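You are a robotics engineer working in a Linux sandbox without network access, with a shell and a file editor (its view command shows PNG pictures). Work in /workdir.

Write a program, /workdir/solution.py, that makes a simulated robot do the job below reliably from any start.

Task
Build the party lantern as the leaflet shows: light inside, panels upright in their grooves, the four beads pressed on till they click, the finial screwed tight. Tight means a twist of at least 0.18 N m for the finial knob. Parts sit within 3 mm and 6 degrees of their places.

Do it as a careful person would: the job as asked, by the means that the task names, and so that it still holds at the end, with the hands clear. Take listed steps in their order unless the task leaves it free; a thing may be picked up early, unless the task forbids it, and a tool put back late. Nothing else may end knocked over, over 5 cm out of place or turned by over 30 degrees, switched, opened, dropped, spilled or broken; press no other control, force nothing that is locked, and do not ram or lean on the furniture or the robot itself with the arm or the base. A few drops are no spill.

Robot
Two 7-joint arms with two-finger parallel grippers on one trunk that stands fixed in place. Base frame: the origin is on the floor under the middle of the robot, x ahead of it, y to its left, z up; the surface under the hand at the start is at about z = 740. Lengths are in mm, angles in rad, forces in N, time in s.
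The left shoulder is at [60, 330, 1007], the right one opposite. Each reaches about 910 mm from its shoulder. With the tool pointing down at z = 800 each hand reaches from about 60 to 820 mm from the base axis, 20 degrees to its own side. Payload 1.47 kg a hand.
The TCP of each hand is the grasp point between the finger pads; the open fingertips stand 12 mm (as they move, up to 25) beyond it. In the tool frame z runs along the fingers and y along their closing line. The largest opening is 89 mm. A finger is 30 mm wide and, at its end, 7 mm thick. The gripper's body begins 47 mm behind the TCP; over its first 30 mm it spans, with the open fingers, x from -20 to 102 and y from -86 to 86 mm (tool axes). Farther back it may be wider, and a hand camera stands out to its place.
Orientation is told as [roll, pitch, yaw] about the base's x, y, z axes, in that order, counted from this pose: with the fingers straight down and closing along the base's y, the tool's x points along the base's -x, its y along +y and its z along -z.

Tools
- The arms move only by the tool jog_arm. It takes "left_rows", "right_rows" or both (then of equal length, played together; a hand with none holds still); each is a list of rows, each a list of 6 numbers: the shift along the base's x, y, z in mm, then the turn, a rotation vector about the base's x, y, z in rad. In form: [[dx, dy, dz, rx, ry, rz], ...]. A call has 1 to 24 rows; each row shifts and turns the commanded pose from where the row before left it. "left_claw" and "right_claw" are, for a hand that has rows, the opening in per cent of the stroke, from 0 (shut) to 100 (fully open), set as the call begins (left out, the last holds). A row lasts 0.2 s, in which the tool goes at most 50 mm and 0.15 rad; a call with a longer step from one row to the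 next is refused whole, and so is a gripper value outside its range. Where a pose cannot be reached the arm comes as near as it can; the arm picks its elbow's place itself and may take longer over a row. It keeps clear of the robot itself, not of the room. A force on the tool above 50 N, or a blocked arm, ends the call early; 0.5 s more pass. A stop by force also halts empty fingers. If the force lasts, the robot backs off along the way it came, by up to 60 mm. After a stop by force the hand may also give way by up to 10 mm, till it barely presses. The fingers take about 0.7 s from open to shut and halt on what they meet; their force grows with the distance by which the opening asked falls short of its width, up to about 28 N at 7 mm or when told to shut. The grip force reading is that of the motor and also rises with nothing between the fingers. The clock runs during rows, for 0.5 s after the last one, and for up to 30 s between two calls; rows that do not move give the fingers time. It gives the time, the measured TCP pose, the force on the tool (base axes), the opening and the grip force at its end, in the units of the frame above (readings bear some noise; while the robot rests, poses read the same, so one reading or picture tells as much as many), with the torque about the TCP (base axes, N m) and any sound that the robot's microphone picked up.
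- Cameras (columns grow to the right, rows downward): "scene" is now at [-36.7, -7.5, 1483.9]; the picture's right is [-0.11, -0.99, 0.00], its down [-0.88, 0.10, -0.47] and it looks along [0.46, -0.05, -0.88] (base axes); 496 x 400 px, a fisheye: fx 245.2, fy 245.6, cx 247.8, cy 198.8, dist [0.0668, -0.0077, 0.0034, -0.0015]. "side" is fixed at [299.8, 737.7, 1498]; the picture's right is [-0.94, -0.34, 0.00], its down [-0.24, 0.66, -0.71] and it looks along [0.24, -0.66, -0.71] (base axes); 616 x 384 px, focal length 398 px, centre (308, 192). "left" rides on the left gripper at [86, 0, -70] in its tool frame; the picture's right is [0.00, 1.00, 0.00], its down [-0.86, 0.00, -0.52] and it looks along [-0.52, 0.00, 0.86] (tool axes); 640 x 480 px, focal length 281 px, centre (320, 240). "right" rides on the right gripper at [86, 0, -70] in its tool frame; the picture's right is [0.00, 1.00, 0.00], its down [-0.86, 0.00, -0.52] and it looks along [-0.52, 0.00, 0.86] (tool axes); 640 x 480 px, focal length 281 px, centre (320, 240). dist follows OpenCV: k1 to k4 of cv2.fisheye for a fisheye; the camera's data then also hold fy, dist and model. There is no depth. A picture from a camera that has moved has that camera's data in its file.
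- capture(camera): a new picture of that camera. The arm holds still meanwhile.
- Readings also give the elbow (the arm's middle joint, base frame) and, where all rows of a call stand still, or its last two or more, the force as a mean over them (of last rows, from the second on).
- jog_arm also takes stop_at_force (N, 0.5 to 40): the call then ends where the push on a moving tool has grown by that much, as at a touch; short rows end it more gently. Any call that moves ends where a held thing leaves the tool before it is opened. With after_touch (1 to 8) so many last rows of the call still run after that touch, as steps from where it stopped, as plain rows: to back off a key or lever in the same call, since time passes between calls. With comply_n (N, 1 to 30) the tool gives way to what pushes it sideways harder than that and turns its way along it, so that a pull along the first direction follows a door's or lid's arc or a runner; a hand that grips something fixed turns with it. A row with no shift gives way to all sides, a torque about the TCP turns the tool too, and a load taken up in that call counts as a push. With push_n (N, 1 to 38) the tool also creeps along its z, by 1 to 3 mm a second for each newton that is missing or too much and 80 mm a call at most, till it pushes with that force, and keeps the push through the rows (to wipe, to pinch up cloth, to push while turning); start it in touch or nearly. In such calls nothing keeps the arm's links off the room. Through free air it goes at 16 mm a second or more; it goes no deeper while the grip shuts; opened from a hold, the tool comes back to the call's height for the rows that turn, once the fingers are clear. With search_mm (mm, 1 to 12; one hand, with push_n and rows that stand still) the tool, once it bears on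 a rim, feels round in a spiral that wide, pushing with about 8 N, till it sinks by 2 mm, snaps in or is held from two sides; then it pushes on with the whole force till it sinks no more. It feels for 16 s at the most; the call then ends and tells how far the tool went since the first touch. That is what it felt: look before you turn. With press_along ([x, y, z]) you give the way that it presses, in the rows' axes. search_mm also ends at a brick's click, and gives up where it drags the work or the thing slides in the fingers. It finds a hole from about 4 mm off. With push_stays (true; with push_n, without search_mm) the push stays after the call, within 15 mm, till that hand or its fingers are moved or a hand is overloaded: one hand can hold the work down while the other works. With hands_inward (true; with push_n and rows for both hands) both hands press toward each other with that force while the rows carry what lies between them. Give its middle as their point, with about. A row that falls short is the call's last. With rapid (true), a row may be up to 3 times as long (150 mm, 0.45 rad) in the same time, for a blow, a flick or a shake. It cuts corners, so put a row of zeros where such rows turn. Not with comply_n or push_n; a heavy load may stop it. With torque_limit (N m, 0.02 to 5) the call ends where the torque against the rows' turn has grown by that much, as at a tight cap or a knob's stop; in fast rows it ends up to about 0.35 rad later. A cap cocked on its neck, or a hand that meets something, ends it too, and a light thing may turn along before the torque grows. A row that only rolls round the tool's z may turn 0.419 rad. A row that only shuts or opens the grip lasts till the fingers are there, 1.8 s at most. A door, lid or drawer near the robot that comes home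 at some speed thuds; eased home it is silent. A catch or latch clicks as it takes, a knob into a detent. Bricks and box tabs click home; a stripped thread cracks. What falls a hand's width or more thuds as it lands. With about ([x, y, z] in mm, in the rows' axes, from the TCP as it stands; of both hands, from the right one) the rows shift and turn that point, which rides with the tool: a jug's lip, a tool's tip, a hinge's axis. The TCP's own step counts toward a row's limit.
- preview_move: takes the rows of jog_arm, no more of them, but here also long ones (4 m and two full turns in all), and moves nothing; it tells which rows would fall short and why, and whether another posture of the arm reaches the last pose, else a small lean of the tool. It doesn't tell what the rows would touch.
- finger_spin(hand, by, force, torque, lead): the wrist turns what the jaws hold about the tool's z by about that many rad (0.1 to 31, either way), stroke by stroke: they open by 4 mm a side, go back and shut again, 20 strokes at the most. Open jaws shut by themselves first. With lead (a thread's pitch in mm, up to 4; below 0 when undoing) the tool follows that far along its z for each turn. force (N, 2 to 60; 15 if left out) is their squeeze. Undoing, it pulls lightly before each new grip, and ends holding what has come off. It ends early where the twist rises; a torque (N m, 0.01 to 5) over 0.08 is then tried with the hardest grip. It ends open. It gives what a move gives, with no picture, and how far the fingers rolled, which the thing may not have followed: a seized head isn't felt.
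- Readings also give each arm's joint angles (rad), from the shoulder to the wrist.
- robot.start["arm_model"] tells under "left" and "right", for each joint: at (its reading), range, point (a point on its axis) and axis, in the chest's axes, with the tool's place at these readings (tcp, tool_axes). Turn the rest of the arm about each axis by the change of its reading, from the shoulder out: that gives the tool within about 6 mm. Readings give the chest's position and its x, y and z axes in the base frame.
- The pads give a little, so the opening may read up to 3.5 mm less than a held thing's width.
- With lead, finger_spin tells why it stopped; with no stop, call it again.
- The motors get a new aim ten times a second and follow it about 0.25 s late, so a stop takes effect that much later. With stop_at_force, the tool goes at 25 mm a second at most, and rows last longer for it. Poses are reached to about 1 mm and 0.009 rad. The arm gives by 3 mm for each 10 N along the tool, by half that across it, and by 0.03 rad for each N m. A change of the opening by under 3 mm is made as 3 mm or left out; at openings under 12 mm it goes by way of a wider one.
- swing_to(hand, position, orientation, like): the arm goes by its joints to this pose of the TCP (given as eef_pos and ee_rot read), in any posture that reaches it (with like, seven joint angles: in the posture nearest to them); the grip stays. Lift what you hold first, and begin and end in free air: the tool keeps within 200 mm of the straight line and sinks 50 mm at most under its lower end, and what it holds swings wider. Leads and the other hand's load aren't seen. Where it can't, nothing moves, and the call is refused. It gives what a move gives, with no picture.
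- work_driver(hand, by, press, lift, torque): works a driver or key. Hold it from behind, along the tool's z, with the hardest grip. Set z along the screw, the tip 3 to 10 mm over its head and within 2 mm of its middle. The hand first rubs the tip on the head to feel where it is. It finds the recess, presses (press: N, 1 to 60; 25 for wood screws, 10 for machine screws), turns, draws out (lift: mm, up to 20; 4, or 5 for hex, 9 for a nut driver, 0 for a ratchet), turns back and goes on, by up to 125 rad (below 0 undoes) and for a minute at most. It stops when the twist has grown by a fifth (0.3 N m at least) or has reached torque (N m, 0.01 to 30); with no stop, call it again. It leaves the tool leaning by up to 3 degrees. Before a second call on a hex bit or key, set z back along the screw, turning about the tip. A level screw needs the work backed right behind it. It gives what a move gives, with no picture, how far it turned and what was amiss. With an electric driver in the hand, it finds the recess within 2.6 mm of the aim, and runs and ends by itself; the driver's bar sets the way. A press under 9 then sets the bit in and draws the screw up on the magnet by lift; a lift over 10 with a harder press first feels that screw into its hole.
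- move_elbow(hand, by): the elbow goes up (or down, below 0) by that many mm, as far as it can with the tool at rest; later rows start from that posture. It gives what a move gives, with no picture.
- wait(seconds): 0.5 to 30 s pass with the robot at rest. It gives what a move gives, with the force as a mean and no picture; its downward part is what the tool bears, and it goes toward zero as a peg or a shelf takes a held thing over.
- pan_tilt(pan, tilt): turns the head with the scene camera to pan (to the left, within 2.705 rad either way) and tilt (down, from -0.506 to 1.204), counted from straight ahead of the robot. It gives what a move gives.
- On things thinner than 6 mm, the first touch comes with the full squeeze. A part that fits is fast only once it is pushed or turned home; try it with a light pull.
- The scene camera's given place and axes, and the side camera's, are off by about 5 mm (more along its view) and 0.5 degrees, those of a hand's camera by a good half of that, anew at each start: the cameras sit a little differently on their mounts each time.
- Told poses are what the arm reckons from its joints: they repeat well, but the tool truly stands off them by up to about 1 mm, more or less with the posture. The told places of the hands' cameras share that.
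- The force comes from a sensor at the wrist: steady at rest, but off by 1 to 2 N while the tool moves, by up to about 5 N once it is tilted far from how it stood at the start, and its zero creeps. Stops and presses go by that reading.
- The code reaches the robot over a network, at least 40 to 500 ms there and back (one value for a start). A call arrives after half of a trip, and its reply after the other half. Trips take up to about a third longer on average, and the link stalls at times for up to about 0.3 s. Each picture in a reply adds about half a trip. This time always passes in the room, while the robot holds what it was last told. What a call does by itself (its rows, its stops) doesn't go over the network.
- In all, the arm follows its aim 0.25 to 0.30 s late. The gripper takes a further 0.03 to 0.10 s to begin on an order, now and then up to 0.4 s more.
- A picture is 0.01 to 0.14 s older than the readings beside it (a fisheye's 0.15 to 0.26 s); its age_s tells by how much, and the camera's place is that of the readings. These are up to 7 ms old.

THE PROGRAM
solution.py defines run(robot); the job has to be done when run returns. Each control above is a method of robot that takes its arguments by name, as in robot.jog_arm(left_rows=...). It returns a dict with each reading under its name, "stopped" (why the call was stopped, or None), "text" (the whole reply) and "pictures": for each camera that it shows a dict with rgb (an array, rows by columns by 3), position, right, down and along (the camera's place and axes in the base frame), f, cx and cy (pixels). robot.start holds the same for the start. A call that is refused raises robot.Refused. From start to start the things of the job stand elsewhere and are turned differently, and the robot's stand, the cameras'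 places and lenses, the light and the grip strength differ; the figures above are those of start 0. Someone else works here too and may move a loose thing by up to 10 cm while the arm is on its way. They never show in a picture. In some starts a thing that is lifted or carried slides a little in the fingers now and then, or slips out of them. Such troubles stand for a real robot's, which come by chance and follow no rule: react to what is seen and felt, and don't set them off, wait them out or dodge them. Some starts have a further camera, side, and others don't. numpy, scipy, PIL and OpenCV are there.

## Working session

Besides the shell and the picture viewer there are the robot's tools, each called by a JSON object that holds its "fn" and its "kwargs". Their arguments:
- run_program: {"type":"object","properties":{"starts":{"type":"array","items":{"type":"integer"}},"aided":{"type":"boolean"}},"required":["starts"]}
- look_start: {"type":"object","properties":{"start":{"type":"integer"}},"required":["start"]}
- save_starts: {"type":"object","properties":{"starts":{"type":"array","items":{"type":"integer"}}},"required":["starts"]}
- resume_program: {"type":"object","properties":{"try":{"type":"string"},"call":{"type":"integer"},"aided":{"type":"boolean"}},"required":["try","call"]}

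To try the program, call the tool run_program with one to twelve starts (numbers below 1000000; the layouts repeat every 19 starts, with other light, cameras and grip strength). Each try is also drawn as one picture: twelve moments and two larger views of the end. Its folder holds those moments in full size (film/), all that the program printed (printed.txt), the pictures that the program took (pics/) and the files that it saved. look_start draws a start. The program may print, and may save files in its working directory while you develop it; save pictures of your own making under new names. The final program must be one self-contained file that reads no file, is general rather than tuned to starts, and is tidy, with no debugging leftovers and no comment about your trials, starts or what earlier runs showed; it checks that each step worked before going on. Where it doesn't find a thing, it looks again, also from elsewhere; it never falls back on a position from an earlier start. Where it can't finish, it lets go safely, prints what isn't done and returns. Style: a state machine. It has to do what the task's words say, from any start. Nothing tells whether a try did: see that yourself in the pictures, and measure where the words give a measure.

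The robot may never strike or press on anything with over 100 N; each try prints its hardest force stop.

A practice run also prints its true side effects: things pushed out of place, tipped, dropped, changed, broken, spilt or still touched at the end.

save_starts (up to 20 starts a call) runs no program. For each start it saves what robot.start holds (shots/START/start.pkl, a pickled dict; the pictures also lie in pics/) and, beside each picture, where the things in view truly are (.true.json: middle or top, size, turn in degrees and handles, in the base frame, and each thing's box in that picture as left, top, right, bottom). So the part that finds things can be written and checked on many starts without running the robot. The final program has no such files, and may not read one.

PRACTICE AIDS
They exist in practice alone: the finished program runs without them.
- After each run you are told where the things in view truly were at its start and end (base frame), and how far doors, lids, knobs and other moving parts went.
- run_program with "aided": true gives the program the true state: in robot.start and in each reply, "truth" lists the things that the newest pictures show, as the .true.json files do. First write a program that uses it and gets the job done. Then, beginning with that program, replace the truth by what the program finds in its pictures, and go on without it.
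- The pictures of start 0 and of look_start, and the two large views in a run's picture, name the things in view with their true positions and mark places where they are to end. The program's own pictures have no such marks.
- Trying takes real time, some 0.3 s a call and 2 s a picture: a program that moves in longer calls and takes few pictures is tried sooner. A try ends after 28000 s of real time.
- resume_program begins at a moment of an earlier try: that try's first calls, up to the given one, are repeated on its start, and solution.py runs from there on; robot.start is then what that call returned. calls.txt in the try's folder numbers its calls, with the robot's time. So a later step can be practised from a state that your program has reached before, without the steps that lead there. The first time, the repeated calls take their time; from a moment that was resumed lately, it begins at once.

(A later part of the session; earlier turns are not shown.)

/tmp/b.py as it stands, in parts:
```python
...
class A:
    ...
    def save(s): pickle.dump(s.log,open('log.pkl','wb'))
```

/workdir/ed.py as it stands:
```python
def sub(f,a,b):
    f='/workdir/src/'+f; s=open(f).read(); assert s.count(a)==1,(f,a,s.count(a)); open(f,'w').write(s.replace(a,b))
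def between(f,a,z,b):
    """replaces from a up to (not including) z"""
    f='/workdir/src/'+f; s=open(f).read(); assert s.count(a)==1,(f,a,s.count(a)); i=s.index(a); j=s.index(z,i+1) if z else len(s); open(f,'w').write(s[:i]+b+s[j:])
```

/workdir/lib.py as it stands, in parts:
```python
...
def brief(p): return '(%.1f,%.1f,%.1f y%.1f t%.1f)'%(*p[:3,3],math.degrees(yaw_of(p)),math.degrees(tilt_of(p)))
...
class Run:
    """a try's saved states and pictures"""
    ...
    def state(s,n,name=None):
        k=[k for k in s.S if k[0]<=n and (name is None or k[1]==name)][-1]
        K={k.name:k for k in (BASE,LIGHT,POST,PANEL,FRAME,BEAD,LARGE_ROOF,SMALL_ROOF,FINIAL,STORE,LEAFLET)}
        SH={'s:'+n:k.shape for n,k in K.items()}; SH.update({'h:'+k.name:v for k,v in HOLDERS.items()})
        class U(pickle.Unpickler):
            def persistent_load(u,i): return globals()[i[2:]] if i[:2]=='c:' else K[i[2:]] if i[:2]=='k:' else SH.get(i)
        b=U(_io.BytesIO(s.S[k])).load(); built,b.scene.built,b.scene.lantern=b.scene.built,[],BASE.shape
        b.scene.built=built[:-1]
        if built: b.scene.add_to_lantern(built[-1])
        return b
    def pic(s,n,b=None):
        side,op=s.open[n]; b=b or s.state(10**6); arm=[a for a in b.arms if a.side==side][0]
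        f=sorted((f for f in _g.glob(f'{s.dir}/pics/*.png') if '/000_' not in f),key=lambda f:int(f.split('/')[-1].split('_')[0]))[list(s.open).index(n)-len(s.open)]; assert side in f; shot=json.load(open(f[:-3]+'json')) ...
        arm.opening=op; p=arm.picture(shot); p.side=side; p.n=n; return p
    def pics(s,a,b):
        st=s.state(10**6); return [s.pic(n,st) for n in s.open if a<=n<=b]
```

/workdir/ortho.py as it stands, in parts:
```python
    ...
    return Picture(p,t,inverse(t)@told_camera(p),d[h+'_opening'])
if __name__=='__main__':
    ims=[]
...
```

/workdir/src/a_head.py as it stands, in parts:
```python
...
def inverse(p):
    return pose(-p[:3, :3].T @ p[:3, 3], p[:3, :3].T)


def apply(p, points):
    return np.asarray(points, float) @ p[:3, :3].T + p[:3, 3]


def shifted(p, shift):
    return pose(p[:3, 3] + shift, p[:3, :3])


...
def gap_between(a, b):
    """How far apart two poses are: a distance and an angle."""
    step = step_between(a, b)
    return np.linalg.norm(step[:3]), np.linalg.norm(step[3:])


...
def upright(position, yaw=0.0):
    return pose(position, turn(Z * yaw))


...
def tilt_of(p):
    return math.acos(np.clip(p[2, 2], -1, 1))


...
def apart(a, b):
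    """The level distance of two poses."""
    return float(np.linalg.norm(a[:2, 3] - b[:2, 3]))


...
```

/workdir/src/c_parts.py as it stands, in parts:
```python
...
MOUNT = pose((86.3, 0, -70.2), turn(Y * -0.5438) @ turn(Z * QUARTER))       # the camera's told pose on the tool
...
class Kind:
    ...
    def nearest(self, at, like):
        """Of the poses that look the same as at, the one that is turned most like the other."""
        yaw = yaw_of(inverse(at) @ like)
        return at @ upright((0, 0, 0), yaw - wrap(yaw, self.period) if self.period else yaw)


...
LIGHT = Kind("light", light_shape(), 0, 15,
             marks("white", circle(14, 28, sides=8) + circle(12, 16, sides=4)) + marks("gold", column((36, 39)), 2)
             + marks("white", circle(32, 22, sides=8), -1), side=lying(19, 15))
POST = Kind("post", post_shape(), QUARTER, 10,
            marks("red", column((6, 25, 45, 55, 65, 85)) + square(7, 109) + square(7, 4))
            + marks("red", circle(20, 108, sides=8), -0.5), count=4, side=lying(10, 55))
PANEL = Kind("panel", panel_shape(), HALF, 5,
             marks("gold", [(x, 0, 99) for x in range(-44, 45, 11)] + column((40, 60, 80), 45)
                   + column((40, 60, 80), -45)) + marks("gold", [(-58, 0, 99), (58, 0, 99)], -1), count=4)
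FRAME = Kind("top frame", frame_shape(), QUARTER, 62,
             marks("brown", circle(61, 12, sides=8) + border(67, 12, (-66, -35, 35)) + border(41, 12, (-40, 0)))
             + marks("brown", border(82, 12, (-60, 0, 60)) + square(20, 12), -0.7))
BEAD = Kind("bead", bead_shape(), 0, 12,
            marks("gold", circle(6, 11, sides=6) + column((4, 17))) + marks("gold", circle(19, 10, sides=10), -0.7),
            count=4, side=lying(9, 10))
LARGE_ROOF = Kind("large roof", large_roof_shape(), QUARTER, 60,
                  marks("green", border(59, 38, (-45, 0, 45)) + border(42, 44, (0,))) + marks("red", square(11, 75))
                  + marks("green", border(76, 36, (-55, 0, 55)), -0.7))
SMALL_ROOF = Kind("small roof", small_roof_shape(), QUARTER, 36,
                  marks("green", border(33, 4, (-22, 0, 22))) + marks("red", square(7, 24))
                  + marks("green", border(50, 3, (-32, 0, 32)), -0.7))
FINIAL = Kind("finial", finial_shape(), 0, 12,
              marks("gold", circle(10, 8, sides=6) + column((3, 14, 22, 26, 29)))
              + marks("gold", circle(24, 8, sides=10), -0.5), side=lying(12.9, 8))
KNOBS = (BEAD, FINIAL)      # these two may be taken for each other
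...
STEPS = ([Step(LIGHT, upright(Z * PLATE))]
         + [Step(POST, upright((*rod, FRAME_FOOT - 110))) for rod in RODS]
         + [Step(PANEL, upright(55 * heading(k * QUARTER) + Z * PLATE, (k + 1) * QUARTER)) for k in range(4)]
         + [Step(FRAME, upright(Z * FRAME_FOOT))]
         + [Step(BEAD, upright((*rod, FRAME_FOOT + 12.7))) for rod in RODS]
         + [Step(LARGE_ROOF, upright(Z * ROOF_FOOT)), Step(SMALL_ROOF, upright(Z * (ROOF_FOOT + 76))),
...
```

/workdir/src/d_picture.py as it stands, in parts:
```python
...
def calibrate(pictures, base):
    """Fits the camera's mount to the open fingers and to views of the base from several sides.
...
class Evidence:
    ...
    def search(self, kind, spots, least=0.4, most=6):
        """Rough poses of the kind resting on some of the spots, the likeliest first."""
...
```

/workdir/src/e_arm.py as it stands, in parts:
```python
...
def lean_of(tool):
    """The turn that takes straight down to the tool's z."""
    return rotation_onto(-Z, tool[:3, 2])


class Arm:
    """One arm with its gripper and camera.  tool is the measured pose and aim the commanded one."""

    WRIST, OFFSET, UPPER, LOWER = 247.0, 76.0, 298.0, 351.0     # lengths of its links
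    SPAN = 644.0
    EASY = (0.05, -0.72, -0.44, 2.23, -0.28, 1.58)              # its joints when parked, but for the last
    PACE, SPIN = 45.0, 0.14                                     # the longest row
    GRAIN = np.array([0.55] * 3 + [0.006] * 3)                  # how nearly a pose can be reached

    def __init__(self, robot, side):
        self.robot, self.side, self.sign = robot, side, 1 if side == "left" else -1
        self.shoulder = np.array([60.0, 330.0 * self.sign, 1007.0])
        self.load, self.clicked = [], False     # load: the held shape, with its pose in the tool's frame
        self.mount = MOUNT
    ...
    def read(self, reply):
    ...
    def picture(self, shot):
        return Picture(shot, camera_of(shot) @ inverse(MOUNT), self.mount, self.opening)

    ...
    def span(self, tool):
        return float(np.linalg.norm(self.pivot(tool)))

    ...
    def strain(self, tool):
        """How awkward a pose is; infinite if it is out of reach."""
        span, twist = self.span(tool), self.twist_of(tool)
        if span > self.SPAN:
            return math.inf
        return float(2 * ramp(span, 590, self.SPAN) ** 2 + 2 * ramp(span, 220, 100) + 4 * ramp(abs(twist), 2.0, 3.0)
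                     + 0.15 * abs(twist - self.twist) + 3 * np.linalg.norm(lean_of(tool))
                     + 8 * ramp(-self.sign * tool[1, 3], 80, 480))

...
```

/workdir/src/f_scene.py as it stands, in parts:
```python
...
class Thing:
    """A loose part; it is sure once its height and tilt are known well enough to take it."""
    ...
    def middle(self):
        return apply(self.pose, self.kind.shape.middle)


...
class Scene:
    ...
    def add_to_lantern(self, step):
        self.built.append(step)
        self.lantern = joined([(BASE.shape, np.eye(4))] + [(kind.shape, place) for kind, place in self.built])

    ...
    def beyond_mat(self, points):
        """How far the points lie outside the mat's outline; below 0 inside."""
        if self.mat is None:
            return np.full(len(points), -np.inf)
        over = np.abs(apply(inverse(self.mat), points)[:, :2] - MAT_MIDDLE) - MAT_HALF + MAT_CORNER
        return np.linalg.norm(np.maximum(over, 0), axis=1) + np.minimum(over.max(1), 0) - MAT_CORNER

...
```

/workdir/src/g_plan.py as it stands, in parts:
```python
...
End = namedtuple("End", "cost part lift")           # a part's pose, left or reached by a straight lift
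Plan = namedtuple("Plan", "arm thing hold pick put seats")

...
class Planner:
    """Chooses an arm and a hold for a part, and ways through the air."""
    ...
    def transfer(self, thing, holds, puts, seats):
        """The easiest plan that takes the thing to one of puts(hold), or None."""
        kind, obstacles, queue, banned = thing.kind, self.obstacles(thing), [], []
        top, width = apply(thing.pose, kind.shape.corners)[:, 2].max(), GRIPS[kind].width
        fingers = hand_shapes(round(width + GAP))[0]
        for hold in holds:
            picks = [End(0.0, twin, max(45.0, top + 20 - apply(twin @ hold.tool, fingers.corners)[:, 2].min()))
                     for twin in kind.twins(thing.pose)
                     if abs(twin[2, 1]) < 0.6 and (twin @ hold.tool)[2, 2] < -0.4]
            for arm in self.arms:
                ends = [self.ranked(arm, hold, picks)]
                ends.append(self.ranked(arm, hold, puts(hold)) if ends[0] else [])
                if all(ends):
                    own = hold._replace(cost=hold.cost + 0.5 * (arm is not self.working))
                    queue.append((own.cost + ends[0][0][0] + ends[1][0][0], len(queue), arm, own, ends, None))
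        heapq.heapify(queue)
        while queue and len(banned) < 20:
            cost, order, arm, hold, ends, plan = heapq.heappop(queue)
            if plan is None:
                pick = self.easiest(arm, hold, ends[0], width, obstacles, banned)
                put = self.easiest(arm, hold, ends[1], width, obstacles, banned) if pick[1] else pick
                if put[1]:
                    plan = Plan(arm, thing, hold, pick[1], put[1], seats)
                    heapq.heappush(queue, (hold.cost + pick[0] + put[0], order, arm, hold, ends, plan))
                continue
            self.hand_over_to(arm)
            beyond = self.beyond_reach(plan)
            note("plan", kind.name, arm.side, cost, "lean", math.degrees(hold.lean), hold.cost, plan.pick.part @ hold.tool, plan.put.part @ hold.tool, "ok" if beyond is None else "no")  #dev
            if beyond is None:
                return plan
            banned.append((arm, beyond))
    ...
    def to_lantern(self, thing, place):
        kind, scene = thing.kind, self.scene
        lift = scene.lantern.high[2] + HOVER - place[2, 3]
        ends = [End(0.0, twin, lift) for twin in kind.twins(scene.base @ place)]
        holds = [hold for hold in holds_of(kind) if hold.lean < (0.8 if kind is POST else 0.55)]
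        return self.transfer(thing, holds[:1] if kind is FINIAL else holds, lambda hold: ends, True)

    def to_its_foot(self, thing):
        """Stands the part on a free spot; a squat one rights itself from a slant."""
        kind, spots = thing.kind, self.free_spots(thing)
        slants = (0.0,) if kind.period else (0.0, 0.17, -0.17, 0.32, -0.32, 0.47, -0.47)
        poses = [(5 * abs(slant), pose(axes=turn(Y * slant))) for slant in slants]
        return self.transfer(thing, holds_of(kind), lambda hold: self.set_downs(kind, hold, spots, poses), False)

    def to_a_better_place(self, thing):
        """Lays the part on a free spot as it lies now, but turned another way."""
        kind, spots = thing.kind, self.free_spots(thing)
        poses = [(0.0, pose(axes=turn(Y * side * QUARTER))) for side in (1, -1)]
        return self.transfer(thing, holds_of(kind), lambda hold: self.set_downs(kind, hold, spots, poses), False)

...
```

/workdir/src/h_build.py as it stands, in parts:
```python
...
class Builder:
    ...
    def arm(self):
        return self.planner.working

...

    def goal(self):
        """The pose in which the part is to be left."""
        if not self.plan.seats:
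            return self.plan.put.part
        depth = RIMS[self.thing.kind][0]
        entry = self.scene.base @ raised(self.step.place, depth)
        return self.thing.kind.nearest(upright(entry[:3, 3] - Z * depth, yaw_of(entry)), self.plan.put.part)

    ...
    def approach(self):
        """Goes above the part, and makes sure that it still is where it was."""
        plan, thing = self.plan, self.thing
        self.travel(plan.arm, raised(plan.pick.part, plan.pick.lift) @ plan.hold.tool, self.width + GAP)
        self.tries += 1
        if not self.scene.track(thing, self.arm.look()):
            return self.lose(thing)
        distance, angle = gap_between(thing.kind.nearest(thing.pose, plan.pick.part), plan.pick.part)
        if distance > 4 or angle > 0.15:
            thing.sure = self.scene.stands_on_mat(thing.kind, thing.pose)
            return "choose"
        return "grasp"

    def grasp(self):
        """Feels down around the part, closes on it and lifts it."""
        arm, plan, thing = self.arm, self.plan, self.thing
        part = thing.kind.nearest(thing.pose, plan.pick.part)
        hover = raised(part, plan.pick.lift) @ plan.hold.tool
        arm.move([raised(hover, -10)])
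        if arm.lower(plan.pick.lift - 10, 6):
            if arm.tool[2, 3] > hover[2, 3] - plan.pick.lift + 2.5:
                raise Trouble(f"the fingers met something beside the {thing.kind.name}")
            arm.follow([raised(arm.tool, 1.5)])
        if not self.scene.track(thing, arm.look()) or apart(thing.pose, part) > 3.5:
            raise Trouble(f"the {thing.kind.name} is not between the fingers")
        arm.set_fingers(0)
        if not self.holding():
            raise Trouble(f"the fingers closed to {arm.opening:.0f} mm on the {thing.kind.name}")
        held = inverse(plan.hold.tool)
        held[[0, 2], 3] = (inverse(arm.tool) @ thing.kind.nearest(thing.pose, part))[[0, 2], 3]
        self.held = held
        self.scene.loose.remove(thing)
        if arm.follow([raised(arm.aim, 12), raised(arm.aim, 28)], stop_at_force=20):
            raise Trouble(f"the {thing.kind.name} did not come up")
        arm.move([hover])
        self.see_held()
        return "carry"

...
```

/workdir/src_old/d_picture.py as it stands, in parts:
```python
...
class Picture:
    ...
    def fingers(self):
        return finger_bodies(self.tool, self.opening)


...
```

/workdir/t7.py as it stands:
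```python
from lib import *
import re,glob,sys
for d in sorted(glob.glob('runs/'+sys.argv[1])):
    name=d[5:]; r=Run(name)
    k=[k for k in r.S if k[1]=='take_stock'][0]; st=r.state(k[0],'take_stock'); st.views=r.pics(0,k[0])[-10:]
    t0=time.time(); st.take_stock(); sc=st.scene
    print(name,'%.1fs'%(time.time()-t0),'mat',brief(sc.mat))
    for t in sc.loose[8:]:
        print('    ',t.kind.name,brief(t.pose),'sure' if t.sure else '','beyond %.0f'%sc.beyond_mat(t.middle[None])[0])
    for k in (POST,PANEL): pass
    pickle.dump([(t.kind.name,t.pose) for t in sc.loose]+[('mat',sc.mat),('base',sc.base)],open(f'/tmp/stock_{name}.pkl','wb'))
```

```bash
cd /workdir && python3 - <<'EOF'
s=open('lib.py').read()
s=s.replace('''        arm.opening=op; p=arm.picture(shot); p.side=side; p.n=n; return p
''','''        arm.opening=op; p=arm.picture(shot); p.side=side; p.n=n
        if s.dir.split('/')[-1]<'012' and not raw: p.mount=s.mount(side)
        return p
    def mount(s,side):
        """old runs: measured anew"""
        import os
        f=f'{s.dir}/mount_{side}.npy'
        if not os.path.exists(f):
            ns=[n for n in s.open if s.open[n][0]==side][:3]; ps=[s.pic(n,raw=True) for n in ns]
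            for p in ps: p.mount=MOUNT
            calibrate(ps,s.state(30).scene.base); np.save(f,ps[0].mount)
        return np.load(f)
''').replace("def pic(s,n,b=None):","def pic(s,n,b=None,raw=False):")
s=s.replace("        b.scene.built=built[:-1]\n","        b.scene.built=built[:-1]\n        for a in b.arms: a.__dict__.setdefault('wound',False); a.__dict__.setdefault('offset',np.zeros(3))\n")
open('lib.py','w').write(s)
EOF
sed -i "s/k=\[k for k in r.S if k\[1\]=='take_stock'\]\[0\]; st=r.state(k\[0\],'take_stock'); st.views=r.pics(0,k\[0\])\[-10:\]/k=[k for k in r.S if k[1]=='take_stock'][:1]\n    if not k: continue\n    k=k[0]; st=r.state(k[0],'take_stock'); st.views=r.pics(0,k[0])[-10:]/" t7.py
(python3 t7.py '011_start1*' > /tmp/a.txt &  python3 t7.py '01[01]_start[02-9]' > /tmp/b.txt; wait); cat /tmp/a.txt /tmp/b.txt | grep -v 'roof.*sure\|frame.*sure\|light.*sure' | sed 's/     / | /; s/beyond/b/' | tr '\n' ' ' | sed 's/ 01\([01]\)_/\n01\1_/g'
```

```text
011_start1 45.0s mat (299.9,169.6,749.0 y1.8 t0.0)  | large roof (287.1,-191.6,749.0 y-4.7 t0.0)  b -45  | small roof (456.8,-360.5,740.0 y86.4 t0.0)  b 1  | bead (320.0,48.3,749.0 y2.9 t0.0) sure b -86  | bead (309.9,136.0,749.0 y0.1 t0.0) sure b -78  | finial (283.3,-105.4,761.9 y100.3 t90.0)  b -42  | bead (230.5,60.7,749.0 y177.2 t90.0)  b 14
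011_start10 31.4s mat (509.4,156.3,749.0 y0.3 t0.0)  | large roof (484.0,-185.7,749.0 y85.4 t0.0)  b -42  | small roof (737.7,-383.2,747.9 y59.8 t9.1)  b 9  | bead (460.4,134.0,749.0 y-6.5 t0.0) sure b -20  | bead (427.1,74.1,740.0 y-4.6 t0.0)  b 13  | finial (631.9,-373.1,761.9 y163.8 t90.0)  b -9  | bead (439.0,-41.9,749.0 y173.6 t90.0)  b 12  | bead (459.9,341.5,758.0 y-67.7 t90.0)  b -25
011_start11 34.2s mat (360.1,156.1,749.0 y0.4 t0.0)  | small roof (680.2,-392.9,740.0 y56.1 t0.0)  b 73  | bead (327.1,113.6,749.0 y-1.4 t0.0) sure b -36  | bead (276.5,-15.0,740.0 y0.7 t0.0)  b 15  | finial (481.4,-350.6,761.9 y16.1 t90.0)  b -31  | bead (284.5,83.9,749.0 y173.7 t90.0)  b 17  | bead (315.2,305.1,758.0 y-117.1 t90.0)  b -21
011_start13 30.6s mat (413.8,163.8,749.0 y1.6 t0.0)  | small roof (663.5,-373.3,747.2 y13.6 t9.6)  b 12  | bead (326.9,127.6,740.0 y-3.4 t0.0)  b 18  | bead (378.6,139.9,749.0 y-8.7 t0.0) sure b -34  | bead (329.7,-9.7,740.0 y-7.2 t0.0)  b 19  | finial (455.4,-360.8,761.9 y-2.2 t90.0)  b -7  | bead (360.5,210.4,749.0 y-6.1 t0.0) sure b -18
011_start15 27.3s mat (462.8,119.8,749.0 y-0.0 t0.0)  | top frame (650.0,-207.8,749.0 y82.1 t0.0)  b -62  | small roof (676.7,-368.6,749.0 y21.4 t0.0)  b -35  | bead (473.4,-77.1,749.0 y4.2 t0.0) sure b -80  | bead (377.9,150.1,740.0 y-3.5 t0.0)  b 15  | bead (375.4,-116.2,740.0 y-154.0 t0.0)  b 18  | bead (485.5,321.6,749.0 y10.1 t0.0) sure b -22  | finial (523.9,-446.5,752.9 y-38.0 t90.0)  b 43
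011_start16 27.7s mat (454.3,242.9,749.0 y-1.5 t0.0)  | small roof (642.5,-306.2,746.7 y62.3 t8.1)  b 12  | bead (397.4,82.8,749.0 y2.5 t0.0) sure b -17  | bead (438.1,-12.5,749.0 y-0.8 t0.0) sure b -60  | bead (493.8,189.5,749.0 y-2.5 t0.0) sure b -110  | bead (393.5,26.1,749.0 y0.7 t0.0) sure b -14  | finial (536.1,-200.4,761.9 y-35.7 t90.0)  b -83
011_start17 30.9s mat (358.7,210.1,749.0 y2.5 t0.0)  | large roof (343.8,-162.6,749.0 y4.0 t0.0)  b -38  | small roof (578.8,-287.9,749.0 y-9.6 t0.0)  b -27  | bead (314.9,177.3,749.0 y145.7 t0.0) sure b -24  | bead (405.0,265.3,749.0 y-5.8 t0.0) sure b -118  | bead (294.5,59.4,748.6 y-4.5 t1.3)  b 1  | bead (317.9,274.4,749.0 y-0.9 t0.0) sure b -32  | finial (261.3,-94.6,758.3 y-0.4 t116.4)  b 26
011_start18 27.4s mat (310.6,155.6,749.0 y0.5 t0.0)  | large roof (284.2,-174.1,749.0 y-0.1 t0.0)  b -40  | top frame (519.7,-162.4,749.0 y0.6 t0.0)  b -43  | small roof (520.6,-369.1,749.0 y78.1 t0.0)  b -8  | bead (429.6,-304.3,749.0 y-1.8 t0.0) sure b -73  | bead (307.3,364.7,749.0 y-173.6 t0.0) sure b -15  | bead (227.7,184.5,740.0 y-13.9 t0.0)  b 13  | finial (385.0,-373.9,761.9 y115.2 t90.0)  b -20  | bead (286.2,269.9,758.0 y-70.1 t90.0)  b -49
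011_start0 39.6s mat (408.4,293.3,749.0 y2.2 t0.0)  | large roof (421.4,-35.6,749.0 y82.4 t0.0)  b -70  | small roof (668.4,-237.6,747.8 y4.0 t11.7)  b 10  | bead (421.0,229.4,749.0 y-9.8 t0.0) sure b -80  | finial (510.9,-164.3,761.9 y-149.6 t90.0)  b -65  | bead (352.4,305.4,749.0 y-2.1 t0.0) sure b -14  | bead (332.2,378.0,749.0 y155.5 t90.0)  b 13  | bead (447.1,364.7,758.0 y138.6 t90.0)  b -103
011_start5 34.3s mat (309.9,105.8,749.0 y0.3 t0.0)  | small roof (698.3,-379.7,740.0 y13.6 t0.0)  b 136  | light (230.9,-387.3,746.3 y-6.3 t18.0)  b 19  | bead (298.1,161.0,749.0 y-5.0 t0.0) sure b -58  | bead (266.3,172.1,749.0 y3.6 t0.0) sure b -26  | bead (395.1,146.0,749.0 y1.8 t0.0) sure b -155  | bead (227.2,234.9,740.0 y0.6 t0.0)  b 12  | finial (418.0,-372.2,761.9 y133.1 t90.0)  b -68
011_start7 33.0s mat (309.9,106.0,749.0 y0.2 t0.0)  | large roof (310.0,-264.0,749.0 y81.2 t0.0)  b -68  | top frame (499.1,-221.1,749.0 y-4.5 t0.0)  b -62  | small roof (550.1,-371.0,749.0 y-13.3 t0.0)  b -11  | light (243.9,-381.7,749.0 y-6.9 t0.0)  b -2  | bead (266.3,101.0,749.0 y-4.0 t0.0) sure b -26  | bead (255.1,-118.8,749.0 y-2.3 t0.0) sure b -14  | bead (275.0,162.3,749.0 y-3.9 t0.0) sure b -35  | finial (377.6,-368.5,761.9 y-85.9 t90.0)  b -42  | bead (229.3,162.8,740.0 y1.0 t0.0)  b 11
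011_start8 30.2s mat (294.8,143.4,749.0 y-0.3 t0.0)  | small roof (623.0,-334.4,740.0 y27.6 t0.0)  b 81  | light (417.5,-395.6,748.2 y-5.0 t26.4)  b 15  | bead (273.0,-100.0,749.0 y5.3 t0.0) sure b -49  | bead (366.5,103.7,749.0 y-0.9 t0.0) sure b -141  | finial (238.0,-321.4,761.9 y-88.1 t90.0)  b -16  | bead (423.5,-325.3,749.0 y0.2 t0.0) sure b -66  | bead (236.3,159.2,749.0 y4.9 t0.0) sure b -11 
```

```bash
cd /workdir && python3 - <<'EOF'
from ed import *
sub('e_arm.py','''        if span > self.SPAN:
            return math.inf
''','''        if not self.FOLDED < span <= self.SPAN:
            return math.inf
''')
sub('e_arm.py','''    SPAN = 644.0
''','''    FOLDED, SPAN = 145.0, 644.0                                 # from the shoulder to the forearm's end
''')
EOF
cat > t9.py <<'EOF'
from lib import *
import glob
K={k.name:k for k in (LIGHT,POST,PANEL,FRAME,BEAD,LARGE_ROOF,SMALL_ROOF,FINIAL)}
Arm.can_follow=lambda s,w:True
Planner.hand_over_to=lambda s,a:None
def setup(name,upto):
    r=Run(name); st=r.state(30); sc=st.scene
    D=pickle.load(open(f'/tmp/stock_{name}.pkl','rb')); sc.loose=[Thing(K[n],p,True) for n,p in D[:-2]]
    sc.built=[]; 
    for s in STEPS[:upto]:
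        t=[t for t in sc.loose if t.kind is s.kind]
        if t: sc.loose.remove(t[0])
        sc.built.append(s)
    sc.built.pop(); sc.add_to_lantern(STEPS[upto-1])
    return st
def tryplan(st,t,place):
    p=st.planner; t0=time.time()
    for nm,f in (('lantern',lambda:p.to_lantern(t,place)),('foot',lambda:p.to_its_foot(t)),('better',lambda:p.to_a_better_place(t))):
        plan=f()
        if plan: 
            tool=plan.pick.part@plan.hold.tool
            return plan,'%s %s lean%.0f tilt%.0f span%.0f cost%.1f %.0fs'%(nm,plan.arm.side,math.degrees(plan.hold.lean),math.degrees(np.linalg.norm(lean_of(tool))),plan.arm.span(tool),plan.hold.cost,time.time()-t0)
    return None,'NONE %.0fs'%(time.time()-t0)
if __name__=='__main__':
  for f in sorted(glob.glob('/tmp/stock_'+sys.argv[1]+'.pkl')):
    name=f[11:-4]; st=setup(name,10); sc=st.scene
    for t in list(sc.loose):
        if t.kind is BEAD and sc.beyond_mat(t.middle[None])[0]>0: print(name,'bead',brief(t.pose),tryplan(st,t,STEPS[10].place)[1])
    st=setup(name,16); sc=st.scene
    for t in list(sc.loose):
        if t.kind is FINIAL: print(name,'finial',brief(t.pose),tryplan(st,t,STEPS[16].place)[1])
EOF
(python3 t9.py '011_start1*' > /tmp/a.txt 2>&1 &  python3 t9.py '011_start[02-9]' > /tmp/b.txt 2>&1; wait); cat /tmp/a.txt /tmp/b.txt
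```

```text
011_start1 bead (230.5,60.7,749.0 y177.2 t90.0) foot right lean90 tilt0 span344 cost0.4 3s
011_start1 finial (283.3,-105.4,761.9 y100.3 t90.0) foot right lean70 tilt20 span317 cost0.7 3s
011_start10 bead (427.1,74.1,740.0 y-4.6 t0.0) lantern left lean0 tilt0 span365 cost0.9 1s
011_start10 bead (439.0,-41.9,749.0 y173.6 t90.0) NONE 3s
011_start10 finial (631.9,-373.1,761.9 y163.8 t90.0) foot right lean60 tilt30 span371 cost0.2 1s
Traceback (most recent call last):
  File "/workdir/t9.py", line 31, in <module>
    if t.kind is FINIAL: print(name,'finial',brief(t.pose),tryplan(st,t,STEPS[16].place)[1])
                                                           ~~~~~~~^^^^^^^^^^^^^^^^^^^^^^
  File "/workdir/t9.py", line 19, in tryplan
    plan=f()
  File "/workdir/t9.py", line 18, in <lambda>
    for nm,f in (('lantern',lambda:p.to_lantern(t,place)),('foot',lambda:p.to_its_foot(t)),('better',lambda:p.to_a_better_place(t))):
                                                                         ~~~~~~~~~~~~~^^^
  File "/workdir/src/g_plan.py", line 175, in to_its_foot
    kind, spots = thing.kind, self.free_spots(thing)
                              ~~~~~~~~~~~~~~~^^^^^^^
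  File "/workdir/src/g_plan.py", line 142, in free_spots
    spots = grid(apply(scene.mat, (*MAT_MIDDLE, 0)), 400, 25.0)
                 ~~~~~^^^^^^^^^^^^^^^^^^^^^^^^^^^^^
  File "/workdir/src/a_head.py", line 52, in apply
    return np.asarray(points, float) @ p[:3, :3].T + p[:3, 3]
                                       ~^^^^^^^^
TypeError: 'NoneType' object is not subscriptable
011_start0 bead (332.2,378.0,749.0 y155.5 t90.0) NONE 3s
011_start0 finial (510.9,-164.3,761.9 y-149.6 t90.0) foot right lean60 tilt30 span278 cost0.2 3s
011_start5 bead (227.2,234.9,740.0 y0.6 t0.0) lantern left lean10 tilt10 span153 cost1.1 1s
011_start5 finial (418.0,-372.2,761.9 y133.1 t90.0) foot right lean70 tilt20 span214 cost0.5 3s
011_start7 bead (229.3,162.8,740.0 y1.0 t0.0) lantern left lean0 tilt0 span157 cost0.9 1s
011_start7 finial (377.6,-368.5,761.9 y-85.9 t90.0) foot right lean70 tilt20 span282 cost0.7 2s
011_start8 finial (238.0,-321.4,761.9 y-88.1 t90.0) foot right lean60 tilt30 span155 cost0.2 1s
```

```bash
cd /workdir && python3 - <<'EOF'
from ed import *
sub('g_plan.py','''Plan = namedtuple("Plan", "arm thing hold pick put seats")''','''Plan = namedtuple("Plan", "arm seen hold pick put seats")       # seen: the part's pose when it was planned''')
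sub('g_plan.py','Plan(arm, thing, hold,','Plan(arm, thing.pose, hold,')
sub('g_plan.py','''        for hold in holds:
            picks = [End(0.0, twin, max(45.0, top + 20 - apply(twin @ hold.tool, fingers.corners)[:, 2].min()))
                     for twin in kind.twins(thing.pose)
                     if abs(twin[2, 1]) < 0.6 and (twin @ hold.tool)[2, 2] < -0.4]
''','''        skews = (0.0, 0.2, -0.2, 0.4, -0.4) if kind in KNOBS and tilt_of(thing.pose) > 1 else (0.0,)
        twins = [(8 * abs(skew), upright(thing.middle, skew) @ shifted(twin, -thing.middle))    # the fingers square it
                 for twin in kind.twins(thing.pose) if abs(twin[2, 1]) < 0.6 for skew in skews]
        for hold in holds:
            picks = [End(cost, twin, max(45.0, top + 20 - apply(twin @ hold.tool, fingers.corners)[:, 2].min()))
                     for cost, twin in twins if (twin @ hold.tool)[2, 2] < -0.4]
''')
sub('h_build.py','''        distance, angle = gap_between(thing.kind.nearest(thing.pose, plan.pick.part), plan.pick.part)
''','''        distance, angle = gap_between(self.pick_pose(), plan.pick.part)
''')
sub('h_build.py','''        part = thing.kind.nearest(thing.pose, plan.pick.part)
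''','''        part = self.pick_pose()
''')
sub('h_build.py','apart(thing.pose, part) > 3.5','apart(self.pick_pose(), part) > 3.5')
sub('h_build.py','(inverse(arm.tool) @ thing.kind.nearest(thing.pose, part))[[0, 2], 3]','(inverse(arm.tool) @ self.pick_pose())[[0, 2], 3]')
sub('h_build.py','''    def goal(self):''','''    def pick_pose(self):
        """The pose in which the part is to be taken, moved as it has been seen to move since the plan was made."""
        return self.thing.kind.nearest(self.thing.pose, self.plan.seen) @ inverse(self.plan.seen) @ self.plan.pick.part

    def goal(self):''')
EOF
sed -i "s/sc.loose=\[Thing(K\[n\],p,True) for n,p in D\[:-2\]\]/sc.loose=[Thing(K[n],p,True) for n,p in D[:-2]]; sc.mat,sc.base=D[-2][1],D[-1][1]/; s/plan.hold.cost,time/plan.hold.cost+plan.pick.cost,time/" t9.py
(python3 t9.py '011_start1*' > /tmp/a.txt 2>&1 &  python3 t9.py '011_start[02-9]' > /tmp/b.txt 2>&1; wait); cat /tmp/a.txt /tmp/b.txt
```

```text
011_start1 bead (230.5,60.7,749.0 y177.2 t90.0) foot right lean90 tilt0 span344 cost0.4 3s
011_start1 finial (283.3,-105.4,761.9 y100.3 t90.0) foot right lean70 tilt20 span317 cost0.7 3s
011_start10 bead (427.1,74.1,740.0 y-4.6 t0.0) lantern left lean0 tilt0 span365 cost0.9 1s
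011_start10 bead (439.0,-41.9,749.0 y173.6 t90.0) foot left lean90 tilt0 span442 cost2.5 3s
011_start10 finial (631.9,-373.1,761.9 y163.8 t90.0) foot right lean60 tilt30 span371 cost0.2 2s
011_start11 bead (276.5,-15.0,740.0 y0.7 t0.0) lantern right lean0 tilt0 span304 cost0.4 1s
011_start11 bead (284.5,83.9,749.0 y173.7 t90.0) foot right lean90 tilt0 span389 cost0.4 3s
011_start11 finial (481.4,-350.6,761.9 y16.1 t90.0) foot right lean70 tilt20 span455 cost0.7 2s
011_start13 bead (326.9,127.6,740.0 y-3.4 t0.0) lantern left lean0 tilt0 span254 cost0.9 1s
011_start13 bead (329.7,-9.7,740.0 y-7.2 t0.0) lantern right lean0 tilt0 span340 cost0.4 1s
011_start13 finial (455.4,-360.8,761.9 y-2.2 t90.0) foot right lean60 tilt33 span487 cost0.7 2s
011_start15 bead (377.9,150.1,740.0 y-3.5 t0.0) lantern left lean0 tilt0 span283 cost0.9 1s
011_start15 bead (375.4,-116.2,740.0 y-154.0 t0.0) lantern left lean0 tilt0 span464 cost0.9 1s
011_start15 finial (523.9,-446.5,752.9 y-38.0 t90.0) foot right lean70 tilt20 span508 cost0.7 1s
011_start16 finial (536.1,-200.4,761.9 y-35.7 t90.0) foot right lean70 tilt20 span495 cost0.7 2s
011_start17 bead (294.5,59.4,748.6 y-4.5 t1.3) lantern left lean0 tilt1 span287 cost0.5 1s
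011_start17 finial (261.3,-94.6,758.3 y-0.4 t116.4) foot right lean90 tilt26 span346 cost0.5 1s
011_start18 bead (227.7,184.5,740.0 y-13.9 t0.0) lantern left lean10 tilt10 span178 cost1.1 1s
011_start18 finial (385.0,-373.9,761.9 y115.2 t90.0) foot right lean80 tilt10 span223 cost0.4 3s
011_start0 bead (332.2,378.0,749.0 y155.5 t90.0) foot left lean90 tilt0 span185 cost4.1 3s
011_start0 finial (510.9,-164.3,761.9 y-149.6 t90.0) foot right lean60 tilt30 span278 cost0.2 3s
011_start5 bead (227.2,234.9,740.0 y0.6 t0.0) lantern left lean10 tilt10 span153 cost1.1 1s
011_start5 finial (418.0,-372.2,761.9 y133.1 t90.0) foot right lean70 tilt20 span214 cost0.5 3s
011_start7 bead (229.3,162.8,740.0 y1.0 t0.0) lantern left lean0 tilt0 span157 cost0.9 1s
011_start7 finial (377.6,-368.5,761.9 y-85.9 t90.0) foot right lean70 tilt20 span282 cost0.7 2s
011_start8 finial (238.0,-321.4,761.9 y-88.1 t90.0) foot right lean60 tilt30 span155 cost0.2 2s
```

```bash
cd /workdir && python3 lg.py 011_start8 480 520 -w 330 | grep -v 'TRUTH\|track\|held\|==.*cpu.*xx' | cut -c1-330 | sed 's/left_.*right_eef_pos//' | tail -42; python3 lg.py 011_start8 -g '^ lantern' -w 60 | awk '{print $1,$3,$4}' | tr '\n' ' ' | cut -c1-2600
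```

```text
 lantern (387.9,-22.6,749.3 y6.7 t0.5) 0.85 434
 error [1.2 0.055 0.327 -1.3 -0.166 3.2]
486 R[1.2 0 0 0 0 0]x1 -> t881.3 [385.8 -23.1 1021.8] [0 0.002 -3.0] F[1.1 0 -0.8] T[0.01 0.17 -0.01] o25.7
487 R[-1.6 0 0 0 0 0]x1 -> t882.4 [384.9 -22.8 1021.7] [0 0.002 -3.0] F[1.1 -0.1 -0.9] T[0 0.18 -0.01] o25.7
488 R[-0.727 -0.617 0 0 0 0]x1 -> t883.6 [383.8 -23.7 1021.4] [0 0.002 -3.0] F[1.2 -0.5 -1.1] T[0.06 0.18 0] o25.7
 settled [0.372 0.286 0.55 -0.231 2.0 4.7]
== seat call 488 clock 884 real 4612 cpu 91 finial 1 tries 2
489 R[0 0 -17.9 0 0 0]x9 saf=6 -> t886.0 [384.7 -23.4 1012.1] [-0.002 0.005 -3.0] F[3.3 -0.3 0.4] T[0.12 0.16 -0.02] o25.4 STOP stopped in row 8 (right hand): the force on the tool changed by as muc
 lowered 6.15 [3.3 -0.3 0.4]
 lantern (387.9,-22.5,749.9 y6.6 t0.8) 0.80 433
 seated 6.78
== screw call 490 clock 886 real 4648 cpu 91 finial 1 tries 2
491 finger_spin hand=right by=31 force=20 torque=0.25 lead=1.25 -> t949.7 [386.4 -23.3 1008.2] [-0.002 0 1.3] F[1.3 -0.3 -0.7] T[0.05 0.21 -0.02] o38.2 TEXT fingers rolled: 17.628 / strokes: 7
 spun 2.76 [1.3 -0.3 -0.7] angles: [0.422, -0.848, -0.628, 2.196, -0.456, 1.688, -0.124] / : [386.4, -23.3, 1008.2] / right_ee_rot: [-0.002, 0.0, 1.332] / right_wrist_force: [1.3, -0.3, -0.7] / right_mean force: [1.24, -0.13, -0.68] / right_ft_torque: [0.05, 0.21, -0.02] / right
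493 finger_spin hand=right by=31 force=20 torque=0.25 lead=1.25 -> t1010.6 [386.7 -23.2 1005.0] [-0.003 -0.009 1.1] F[1.4 -0.1 -0.9] T[0.02 0.22 -0.01] o38.2 TEXT fingers rolled: 15.882 / strokes: 6
 spun -0.46 [1.4 -0.1 -0.9] ngles: [0.422, -0.848, -0.628, 2.196, -0.456, 1.688, -0.124] / : [386.7, -23.2, 1005.0] / right_ee_rot: [-0.003, -0.009, 1.15] / right_wrist_force: [1.4, -0.1, -0.9] / right_mean force: [1.33, -0.3, -0.89] / right_ft_torque: [0.02, 0.22, -0.01] / righ
495 finger_spin hand=right by=31 force=20 torque=0.25 lead=1.25 -> t1045.3 [387.4 -23.1 1004.9] [0.007 0.012 -2.4] F[0.8 -0.5 -0.8] T[0.06 0.13 0] o38.2 STOP the twist at the wrist rose to the torque asked for TEXT fingers rolled: 4.032 / strokes: 4
 spun -0.52 [0.8 -0.5 -0.8]  / : [387.4, -23.1, 1004.9] / right_ee_rot: [0.007, 0.012, -2.353] / right_wrist_force: [0.8, -0.5, -0.8] / right_mean force: [0.92, -0.29, -0.65] / right_ft_torque: [0.06, 0.13, 0.0] / right_opening: 38.2 / right_gripper_force: 0.0 / right_joint angl
== tighten call 496 clock 1045 real 6467 cpu 92 finial 1 tries 2
497 R[0 0 0 -0.01 0.012 0.965]x8 c40.22 -> t1048.3 [387.3 -22.9 1004.8] [0.002 0.005 -1.4] F[1.1 0 -0.5] T[0 0.17 0] o35.5
498 R[0 0 0 0 0 0]x1 c0.00 -> t1049.7 [387.2 -23.0 1005.0] [0.002 0.005 -1.4] F[0.9 -0.2 -0.3] T[0.01 0.18 0] o25.7
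 before [0.01 0.18 0] (387.2,-23.0,1005.0 y-79.5 t0.3)
499 R[0 0 0 0 0 -0.84]x24 torque_limit=0.12 -> t1051.3 [387.4 -22.9 1005.0] [0.002 0.005 -1.5] F[0.9 -0.8 -0.3] T[0.16 0.14 -0.02] o25.7 STOP stopped in row 4 (right hand): the torque grew by the amount asked; th
 after [0.16 0.14 -0.02] (387.4,-22.9,1005.0 y-83.8 t0.3)
 lantern (387.0,-23.2,749.1 y0.2 t0.2) 0.87 415
501 R[0 0 0 0 0 0]x1 c40.22 -> t1053.3 [387.2 -22.7 1005.0] [0.003 0.005 -1.5] F[1.0 -0.6 -0.4] T[0.09 0.16 0] o35.5
502 R[0 0 0 -0.005 0.001 0.075]x1 c40.22 -> t1054.4 [387.1 -22.6 1004.9] [0 -0.003 -1.4] F[1.1 -0.1 -0.5] T[0.02 0.17 -0.01] o35.5
503 R[0 0 0 0 0 0]x1 c0.00 -> t1055.8 [387.2 -22.6 1005.0] [0 -0.003 -1.4] F[1.2 -0.1 -0.3] T[0.02 0.17 -0.02] o25.4
 before [0.02 0.17 -0.02] (387.2,-22.6,1005.0 y-79.5 t0.2)
504 R[0 0 0 0 0 -0.84]x24 torque_limit=0.22 -> t1057.2 [387.1 -22.6 1005.0] [0 -0.005 -1.4] F[1.3 -0.3 -0.8] T[0.07 0.21 -0.02] o25.4 STOP stopped in row 3 (right hand): the torque grew by the amount asked; th
 after [0.07 0.21 -0.02] (387.1,-22.6,1005.0 y-81.5 t0.3)
 lantern (386.4,-23.2,748.9 y-0.1 t0.2) 0.79 412
506 R[0 0 0 0 0 0]x1 c40.22 -> t1059.2 [387.1 -22.5 1005.0] [0 -0.005 -1.4] F[1.2 -0.4 -0.6] T[0.04 0.2 0] o35.5
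== release call 506 clock 1059 real 6601 cpu 92 finial 1 tries 2
507 R[0 0 0 0 0 0]x1 c44.72 -> t1060.5 [387.1 -22.6 1005.0] [0 -0.005 -1.4] F[1.2 -0.2 -0.7] T[0.01 0.19 0] o39.8
508 R[0 0 55.0 0 0 0]x2 -> t1061.8 [387.3 -22.9 1060.4] [0.002 -0.003 -1.4] F[1.4 -0.4 -0.7] T[0.06 0.21 0] o39.8
== check call 508 clock 1062 real 6611 cpu 92 finial 1 tries 2
 lantern (386.5,-22.6,749.5 y-0.2 t0.3) 0.86 418
 checked (-0.1,0.3,0.3 y0.1 t0.1) 0.68 76
== choose call 509 clock 1062 real 6614 cpu 92  0 tries 0
== finish call 509 clock 1062 real 6614 cpu 92  0 tries 0
510 R[-87.1 -477.4 30.0 0.005 -0.002 -1.4]x17 -> t1067.0 [299.6 -500.6 1090.1] [-0.002 0.005 -2.8] F[1.3 -0.4 -0.6] T[0.05 0.21 -0.01] o39.8
#   45 (388.0,-22.5,749.1 y7.5 50 (387.2,-22.9,748.8 y7.5 53 (387.5,-23.0,749.1 y7.4 67 (388.7,-22.6,748.6 y7.2 71 (388.8,-22.2,748.9 y7.2 75 (387.6,-23.2,748.7 y7.2 79 (387.8,-22.8,748.8 y7.3 92 (388.4,-23.1,749.3 y7.3 96 (387.5,-23.7,749.1 y7.4 99 (387.6,-23.1,749.4 y7.4 112 (388.6,-22.7,749.8 y7.5 116 (387.3,-23.6,749.8 y7.3 119 (387.8,-23.4,750.0 y7.2 132 (388.2,-22.3,749.4 y7.3 136 (388.4,-22.6,749.2 y7.3 140 (386.8,-24.0,749.6 y6.5 144 (387.1,-23.9,749.1 y6.6 158 (387.0,-23.9,748.8 y6.7 162 (386.5,-23.4,749.0 y6.6 165 (386.5,-23.4,748.9 y6.6 178 (387.1,-23.5,748.9 y6.7 181 (387.3,-23.7,749.3 y6.6 185 (386.4,-24.2,749.1 y6.5 188 (386.8,-23.9,749.0 y6.5 202 (386.9,-24.3,748.8 y6.7 206 (386.2,-24.3,749.6 y6.4 209 (386.6,-24.3,749.2 y6.6 222 (387.1,-23.8,749.6 y6.6 226 (386.9,-24.5,749.3 y6.7 229 (386.8,-24.3,749.0 y6.6 243 (386.5,-23.2,749.8 y6.8 246 (386.3,-23.0,749.5 y6.8 250 (386.1,-23.9,748.7 y6.9 253 (386.3,-23.6,749.2 y6.8 266 (386.3,-23.6,748.5 y6.8 270 (386.3,-23.4,748.3 y6.7 275 (386.4,-23.3,748.5 y6.7 283 (386.6,-22.5,748.7 y6.7 296 (386.4,-22.9,749.1 y6.6 300 (386.5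,-23.4,749.0 y6.6 305 (386.5,-22.7,749.0 y6.7 313 (386.6,-22.3,748.8 y6.6 330 (386.2,-22.7,748.8 y6.8 334 (386.2,-22.7,749.1 y6.8 339 (386.3,-22.7,748.8 y6.8 347 (387.1,-22.4,748.9 y6.8 365 (387.3,-22.5,748.8 y6.5 370 (387.1,-22.5,749.0 y6.6 375 (387.3,-22.8,748.8 y6.5 381 (387.6,-22.8,748.9 y6.5 395 (387.6,-22.4,748.9 y6.6 400 (387.2,-22.4,749.2 y6.6 404 (387.7,-22.3,749.0 y6.7 438 (387.6,-22.5,749.0 y6.8 442 (387.5,-22.6,749.2 y6.8 446 (387.6,-22.7,749.0 y6.8 485 (387.9,-22.6,749.3 y6.7 490 (387.9,-22.5,749.9 y6.6 500 (387.0,-23.2,749.1 y0.2 505 (386.4,-23.2,748.9 y-0.1 509 (386.5,-22.6,749.5 y-0.2 
```

```bash
cd /workdir && python3 - <<'EOF'
import re,glob
for f in sorted(glob.glob('/workdir/runs/011*/log.txt')):
    if 'start11' in f: continue
    L=[l.rstrip() for l in open(f)]
    for i,l in enumerate(L):
        if re.match(r'== seat call \d+ .* panel',l):
            m=[re.match(r'\s+lowered (\S+)',x) for x in L[i:i+3]]; m=[x for x in m if x]
            if m and 95<float(m[0][1])<103:
                print(f[14:-8])
                for x in L[i-1:i+12]:
                    if re.search('TRUTH|capture|==|lantern',x): continue
                    x=re.sub(r' KEYS.*| j7 \S+|jog_arm|stop_at_force|press_along=\[0, 0, -1\]|_rows=|STOP.*','',x); x=re.sub(r'TEXT.*went since the first touch','went',x)
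                    print('   ',x.strip()[:170])
                t=[x for x in L[i:i+5] if 'TRUTH' in x]
                if t: print('    ',t[0].strip()[:200])
EOF
```

```text
011_start0
    settled [0.285 0.838 1.2 -4.0 -0.153 3.2]
    171  left[0 0 -135.3 0 0 0]x18 =6 -> t311.8 [543.6 196.5 960.3] [-0.004 0 -3.1] F[-0.5 0.7 0] T[-0.11 -0.08 0.01] o3.6
    lowered 99.29 [-0.5 0.7 0]
    held (-1.0,0.2,93.4 y-0.1 t0.1) 0.83 0.36 198
    seated 98.10
    173  left[0 0 0 0 0 0]x2 push_n=10  search_mm=3 -> t326.0 [543.7 196.7 880.3] [-0.004 0 -3.1] F[-0.5 0.7 -0.2] T[-0.12 -0.09 0.02] o3.6 TEXT left joints allow a turn abou
    searched 18.57 [-0.5 0.7 -0.2]
    174  left[0 0 -21.1 0 0 0]x4 =6 -> t328.0 [543.6 196.3 861.3] [-0.004 0 -3.1] F[-2.4 0.6 5.5] T[-0.07 -0.11 0.01] o3.6 TEXT left joints allow a turn about the tool's z of
    lowered -0.43 [-2.4 0.6 5.5]
     TRUTH blossom panel [543.0, 197.0, 918.0] y-178.0 t0.0
011_start13
    settled [0.161 -0.303 0.521 2.3 -2.8 -4.0]
    202  left[0 0 -136.0 0 0 0]x18 =6 -> t399.0 [541.6 80.5 960.1] [0.003 -0.002 2.9] F[0.1 -0.2 -0.3] T[0.04 0 0] o3.5
    lowered 97.88 [0.1 -0.2 -0.3]
    held (0.7,-0.2,94.1 y0.2 t0.3) 0.78 0.40 229
    seated 97.33
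    204  left[0 0 0 0 0 0]x2 push_n=10  search_mm=3 -> t413.0 [542.1 81.1 879.7] [0.002 -0.002 2.9] F[0.2 -0.2 0] T[0.11 0 0.02] o3.5 TEXT left joints allow a turn about the 
    searched 16.68 [0.2 -0.2 0]
    205  left[0 0 -19.2 0 0 0]x4 =6 -> t414.8 [542.2 80.9 861.0] [0.002 0 2.9] F[0 0.1 1.9] T[0.1 0.09 0.02] o3.5 TEXT left joints allow a turn about the tool's z of: [3.142,
    lowered -2.02 [0 0.1 1.9]
     TRUTH battery light [528.0, 30.0, 792.0] y-50.0 t0.0 | lantern post [596.0, 67.0, 816.0] y-13.0 t0.0 | blossom panel [544.0, 81.0, 918.0] y164.0 t0.0
011_start17
    settled [-0.059 -0.089 -0.144 2.0 -0.099 -2.2]
    184  left[0 0 -136.6 0 0 0]x18 =6 -> t345.2 [459.5 139.5 960.7] [0.002 -0.002 3.1] F[-0.4 -0.1 -0.7] T[0.02 -0.03 0] o3.5
    lowered 99.05 [-0.4 -0.1 -0.7]
    held (-1.9,-0.2,93.6 y0.2 t0.3) 0.74 0.35 208
    seated 98.31
    186  left[0 0 0 0 0 0]x2 push_n=10  search_mm=3 -> t355.2 [459.5 139.8 881.1] [-0.002 -0.005 3.1] F[0.2 0 -0.7] T[0.01 0.03 0.01] o3.5 went: [-0.9, 0.7, -80.0]
    searched 18.51 [0.2 0 -0.7]
    187  left[0 0 -21.0 0 0 0]x4 =6 -> t357.1 [459.5 139.8 861.6] [-0.002 -0.003 3.1] F[-1.8 0.7 4.5] T[0.07 0.02 0.01] o3.5 TEXT left joints allow a turn about the tool's z 
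    lowered -1.00 [-1.8 0.7 4.5]
     TRUTH blossom panel [459.0, 140.0, 919.0] y-3.0 t0.0
011_start18
    settled [-0.58 0.814 0.759 -1.5 -3.7 0.649]
    162  left[0 0 -135.7 0 0 0]x18 =6 -> t297.6 [460.7 86.6 961.2] [0 -0.005 2.8] F[0.3 0.2 -0.1] T[-0.05 0.05 -0.01] o3.7
    lowered 98.74 [0.3 0.2 -0.1]
    held (-1.3,-0.1,95.0 y0.1 t0.1) 0.87 0.40 226
    seated 98.44
    164  left[0 0 0 0 0 0]x2 push_n=10  search_mm=3 -> t307.9 [461.6 86.8 881.6] [-0.002 0 2.8] F[-0.1 0.4 0.1] T[-0.04 0.1 -0.01] o3.7 went: [-0.4, 0.8, -79.9]
    searched 18.49 [-0.1 0.4 0.1]
    165  left[0 0 -21.0 0 0 0]x4 =6 -> t309.9 [461.6 86.7 862.3] [-0.002 -0.002 2.8] F[-0.3 0.5 3.8] T[0.03 0.15 -0.01] o3.7 TEXT left joints allow a turn about the tool's z 
    lowered -0.81 [-0.3 0.5 3.8]
     TRUTH lantern post [510.0, 66.0, 816.0] y-22.0 t0.0 | blossom panel [461.0, 86.0, 919.0] y158.0 t0.0
011_start18
    settled [-0.329 -0.461 -0.118 -3.7 -3.9 0.524]
    212  left[0 0 -136.6 0 0 0]x18 =6 -> t387.2 [422.4 -15.8 962.8] [-0.002 0 2.8] F[0.2 0 1.6] T[-0.07 0.01 -0.01] o3.7
    lowered 101.41 [0.2 0 1.6]
    held (-1.7,0.0,93.4 y-0.1 t0.1) 0.91 0.36 217
    seated 101.05
    214  left[0 0 0 0 0 0]x2 push_n=10  search_mm=3 -> t406.0 [423.3 -15.7 961.2] [0 0.019 2.8] F[-4.0 1.8 8.1] T[0 0.09 -0.01] o3.7 went: [1.2, 0.0, -1.4]
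    searched 99.37 [-4.0 1.8 8.1]
    215  left[0 0 -101.9 0 0 0]x7 =6 -> t407.4 [424.4 -15.7 960.6] [-0.002 0.018 2.8] F[0 0.1 -0.2] T[-0.04 -0.01 -0.02] o3.7
    lowered 98.77 [0 0.1 -0.2]
     TRUTH lantern base [439.0, 35.0, 822.0] y-22.0 t0.0 | battery light [440.0, 35.0, 792.0] y20.0 t0.0 | lantern post [367.0, 5.0, 816.0] y-110.0 t0.0 | blossom panel [421.0, -16.0, 921.0] y-22.0 t1.0 | 
```

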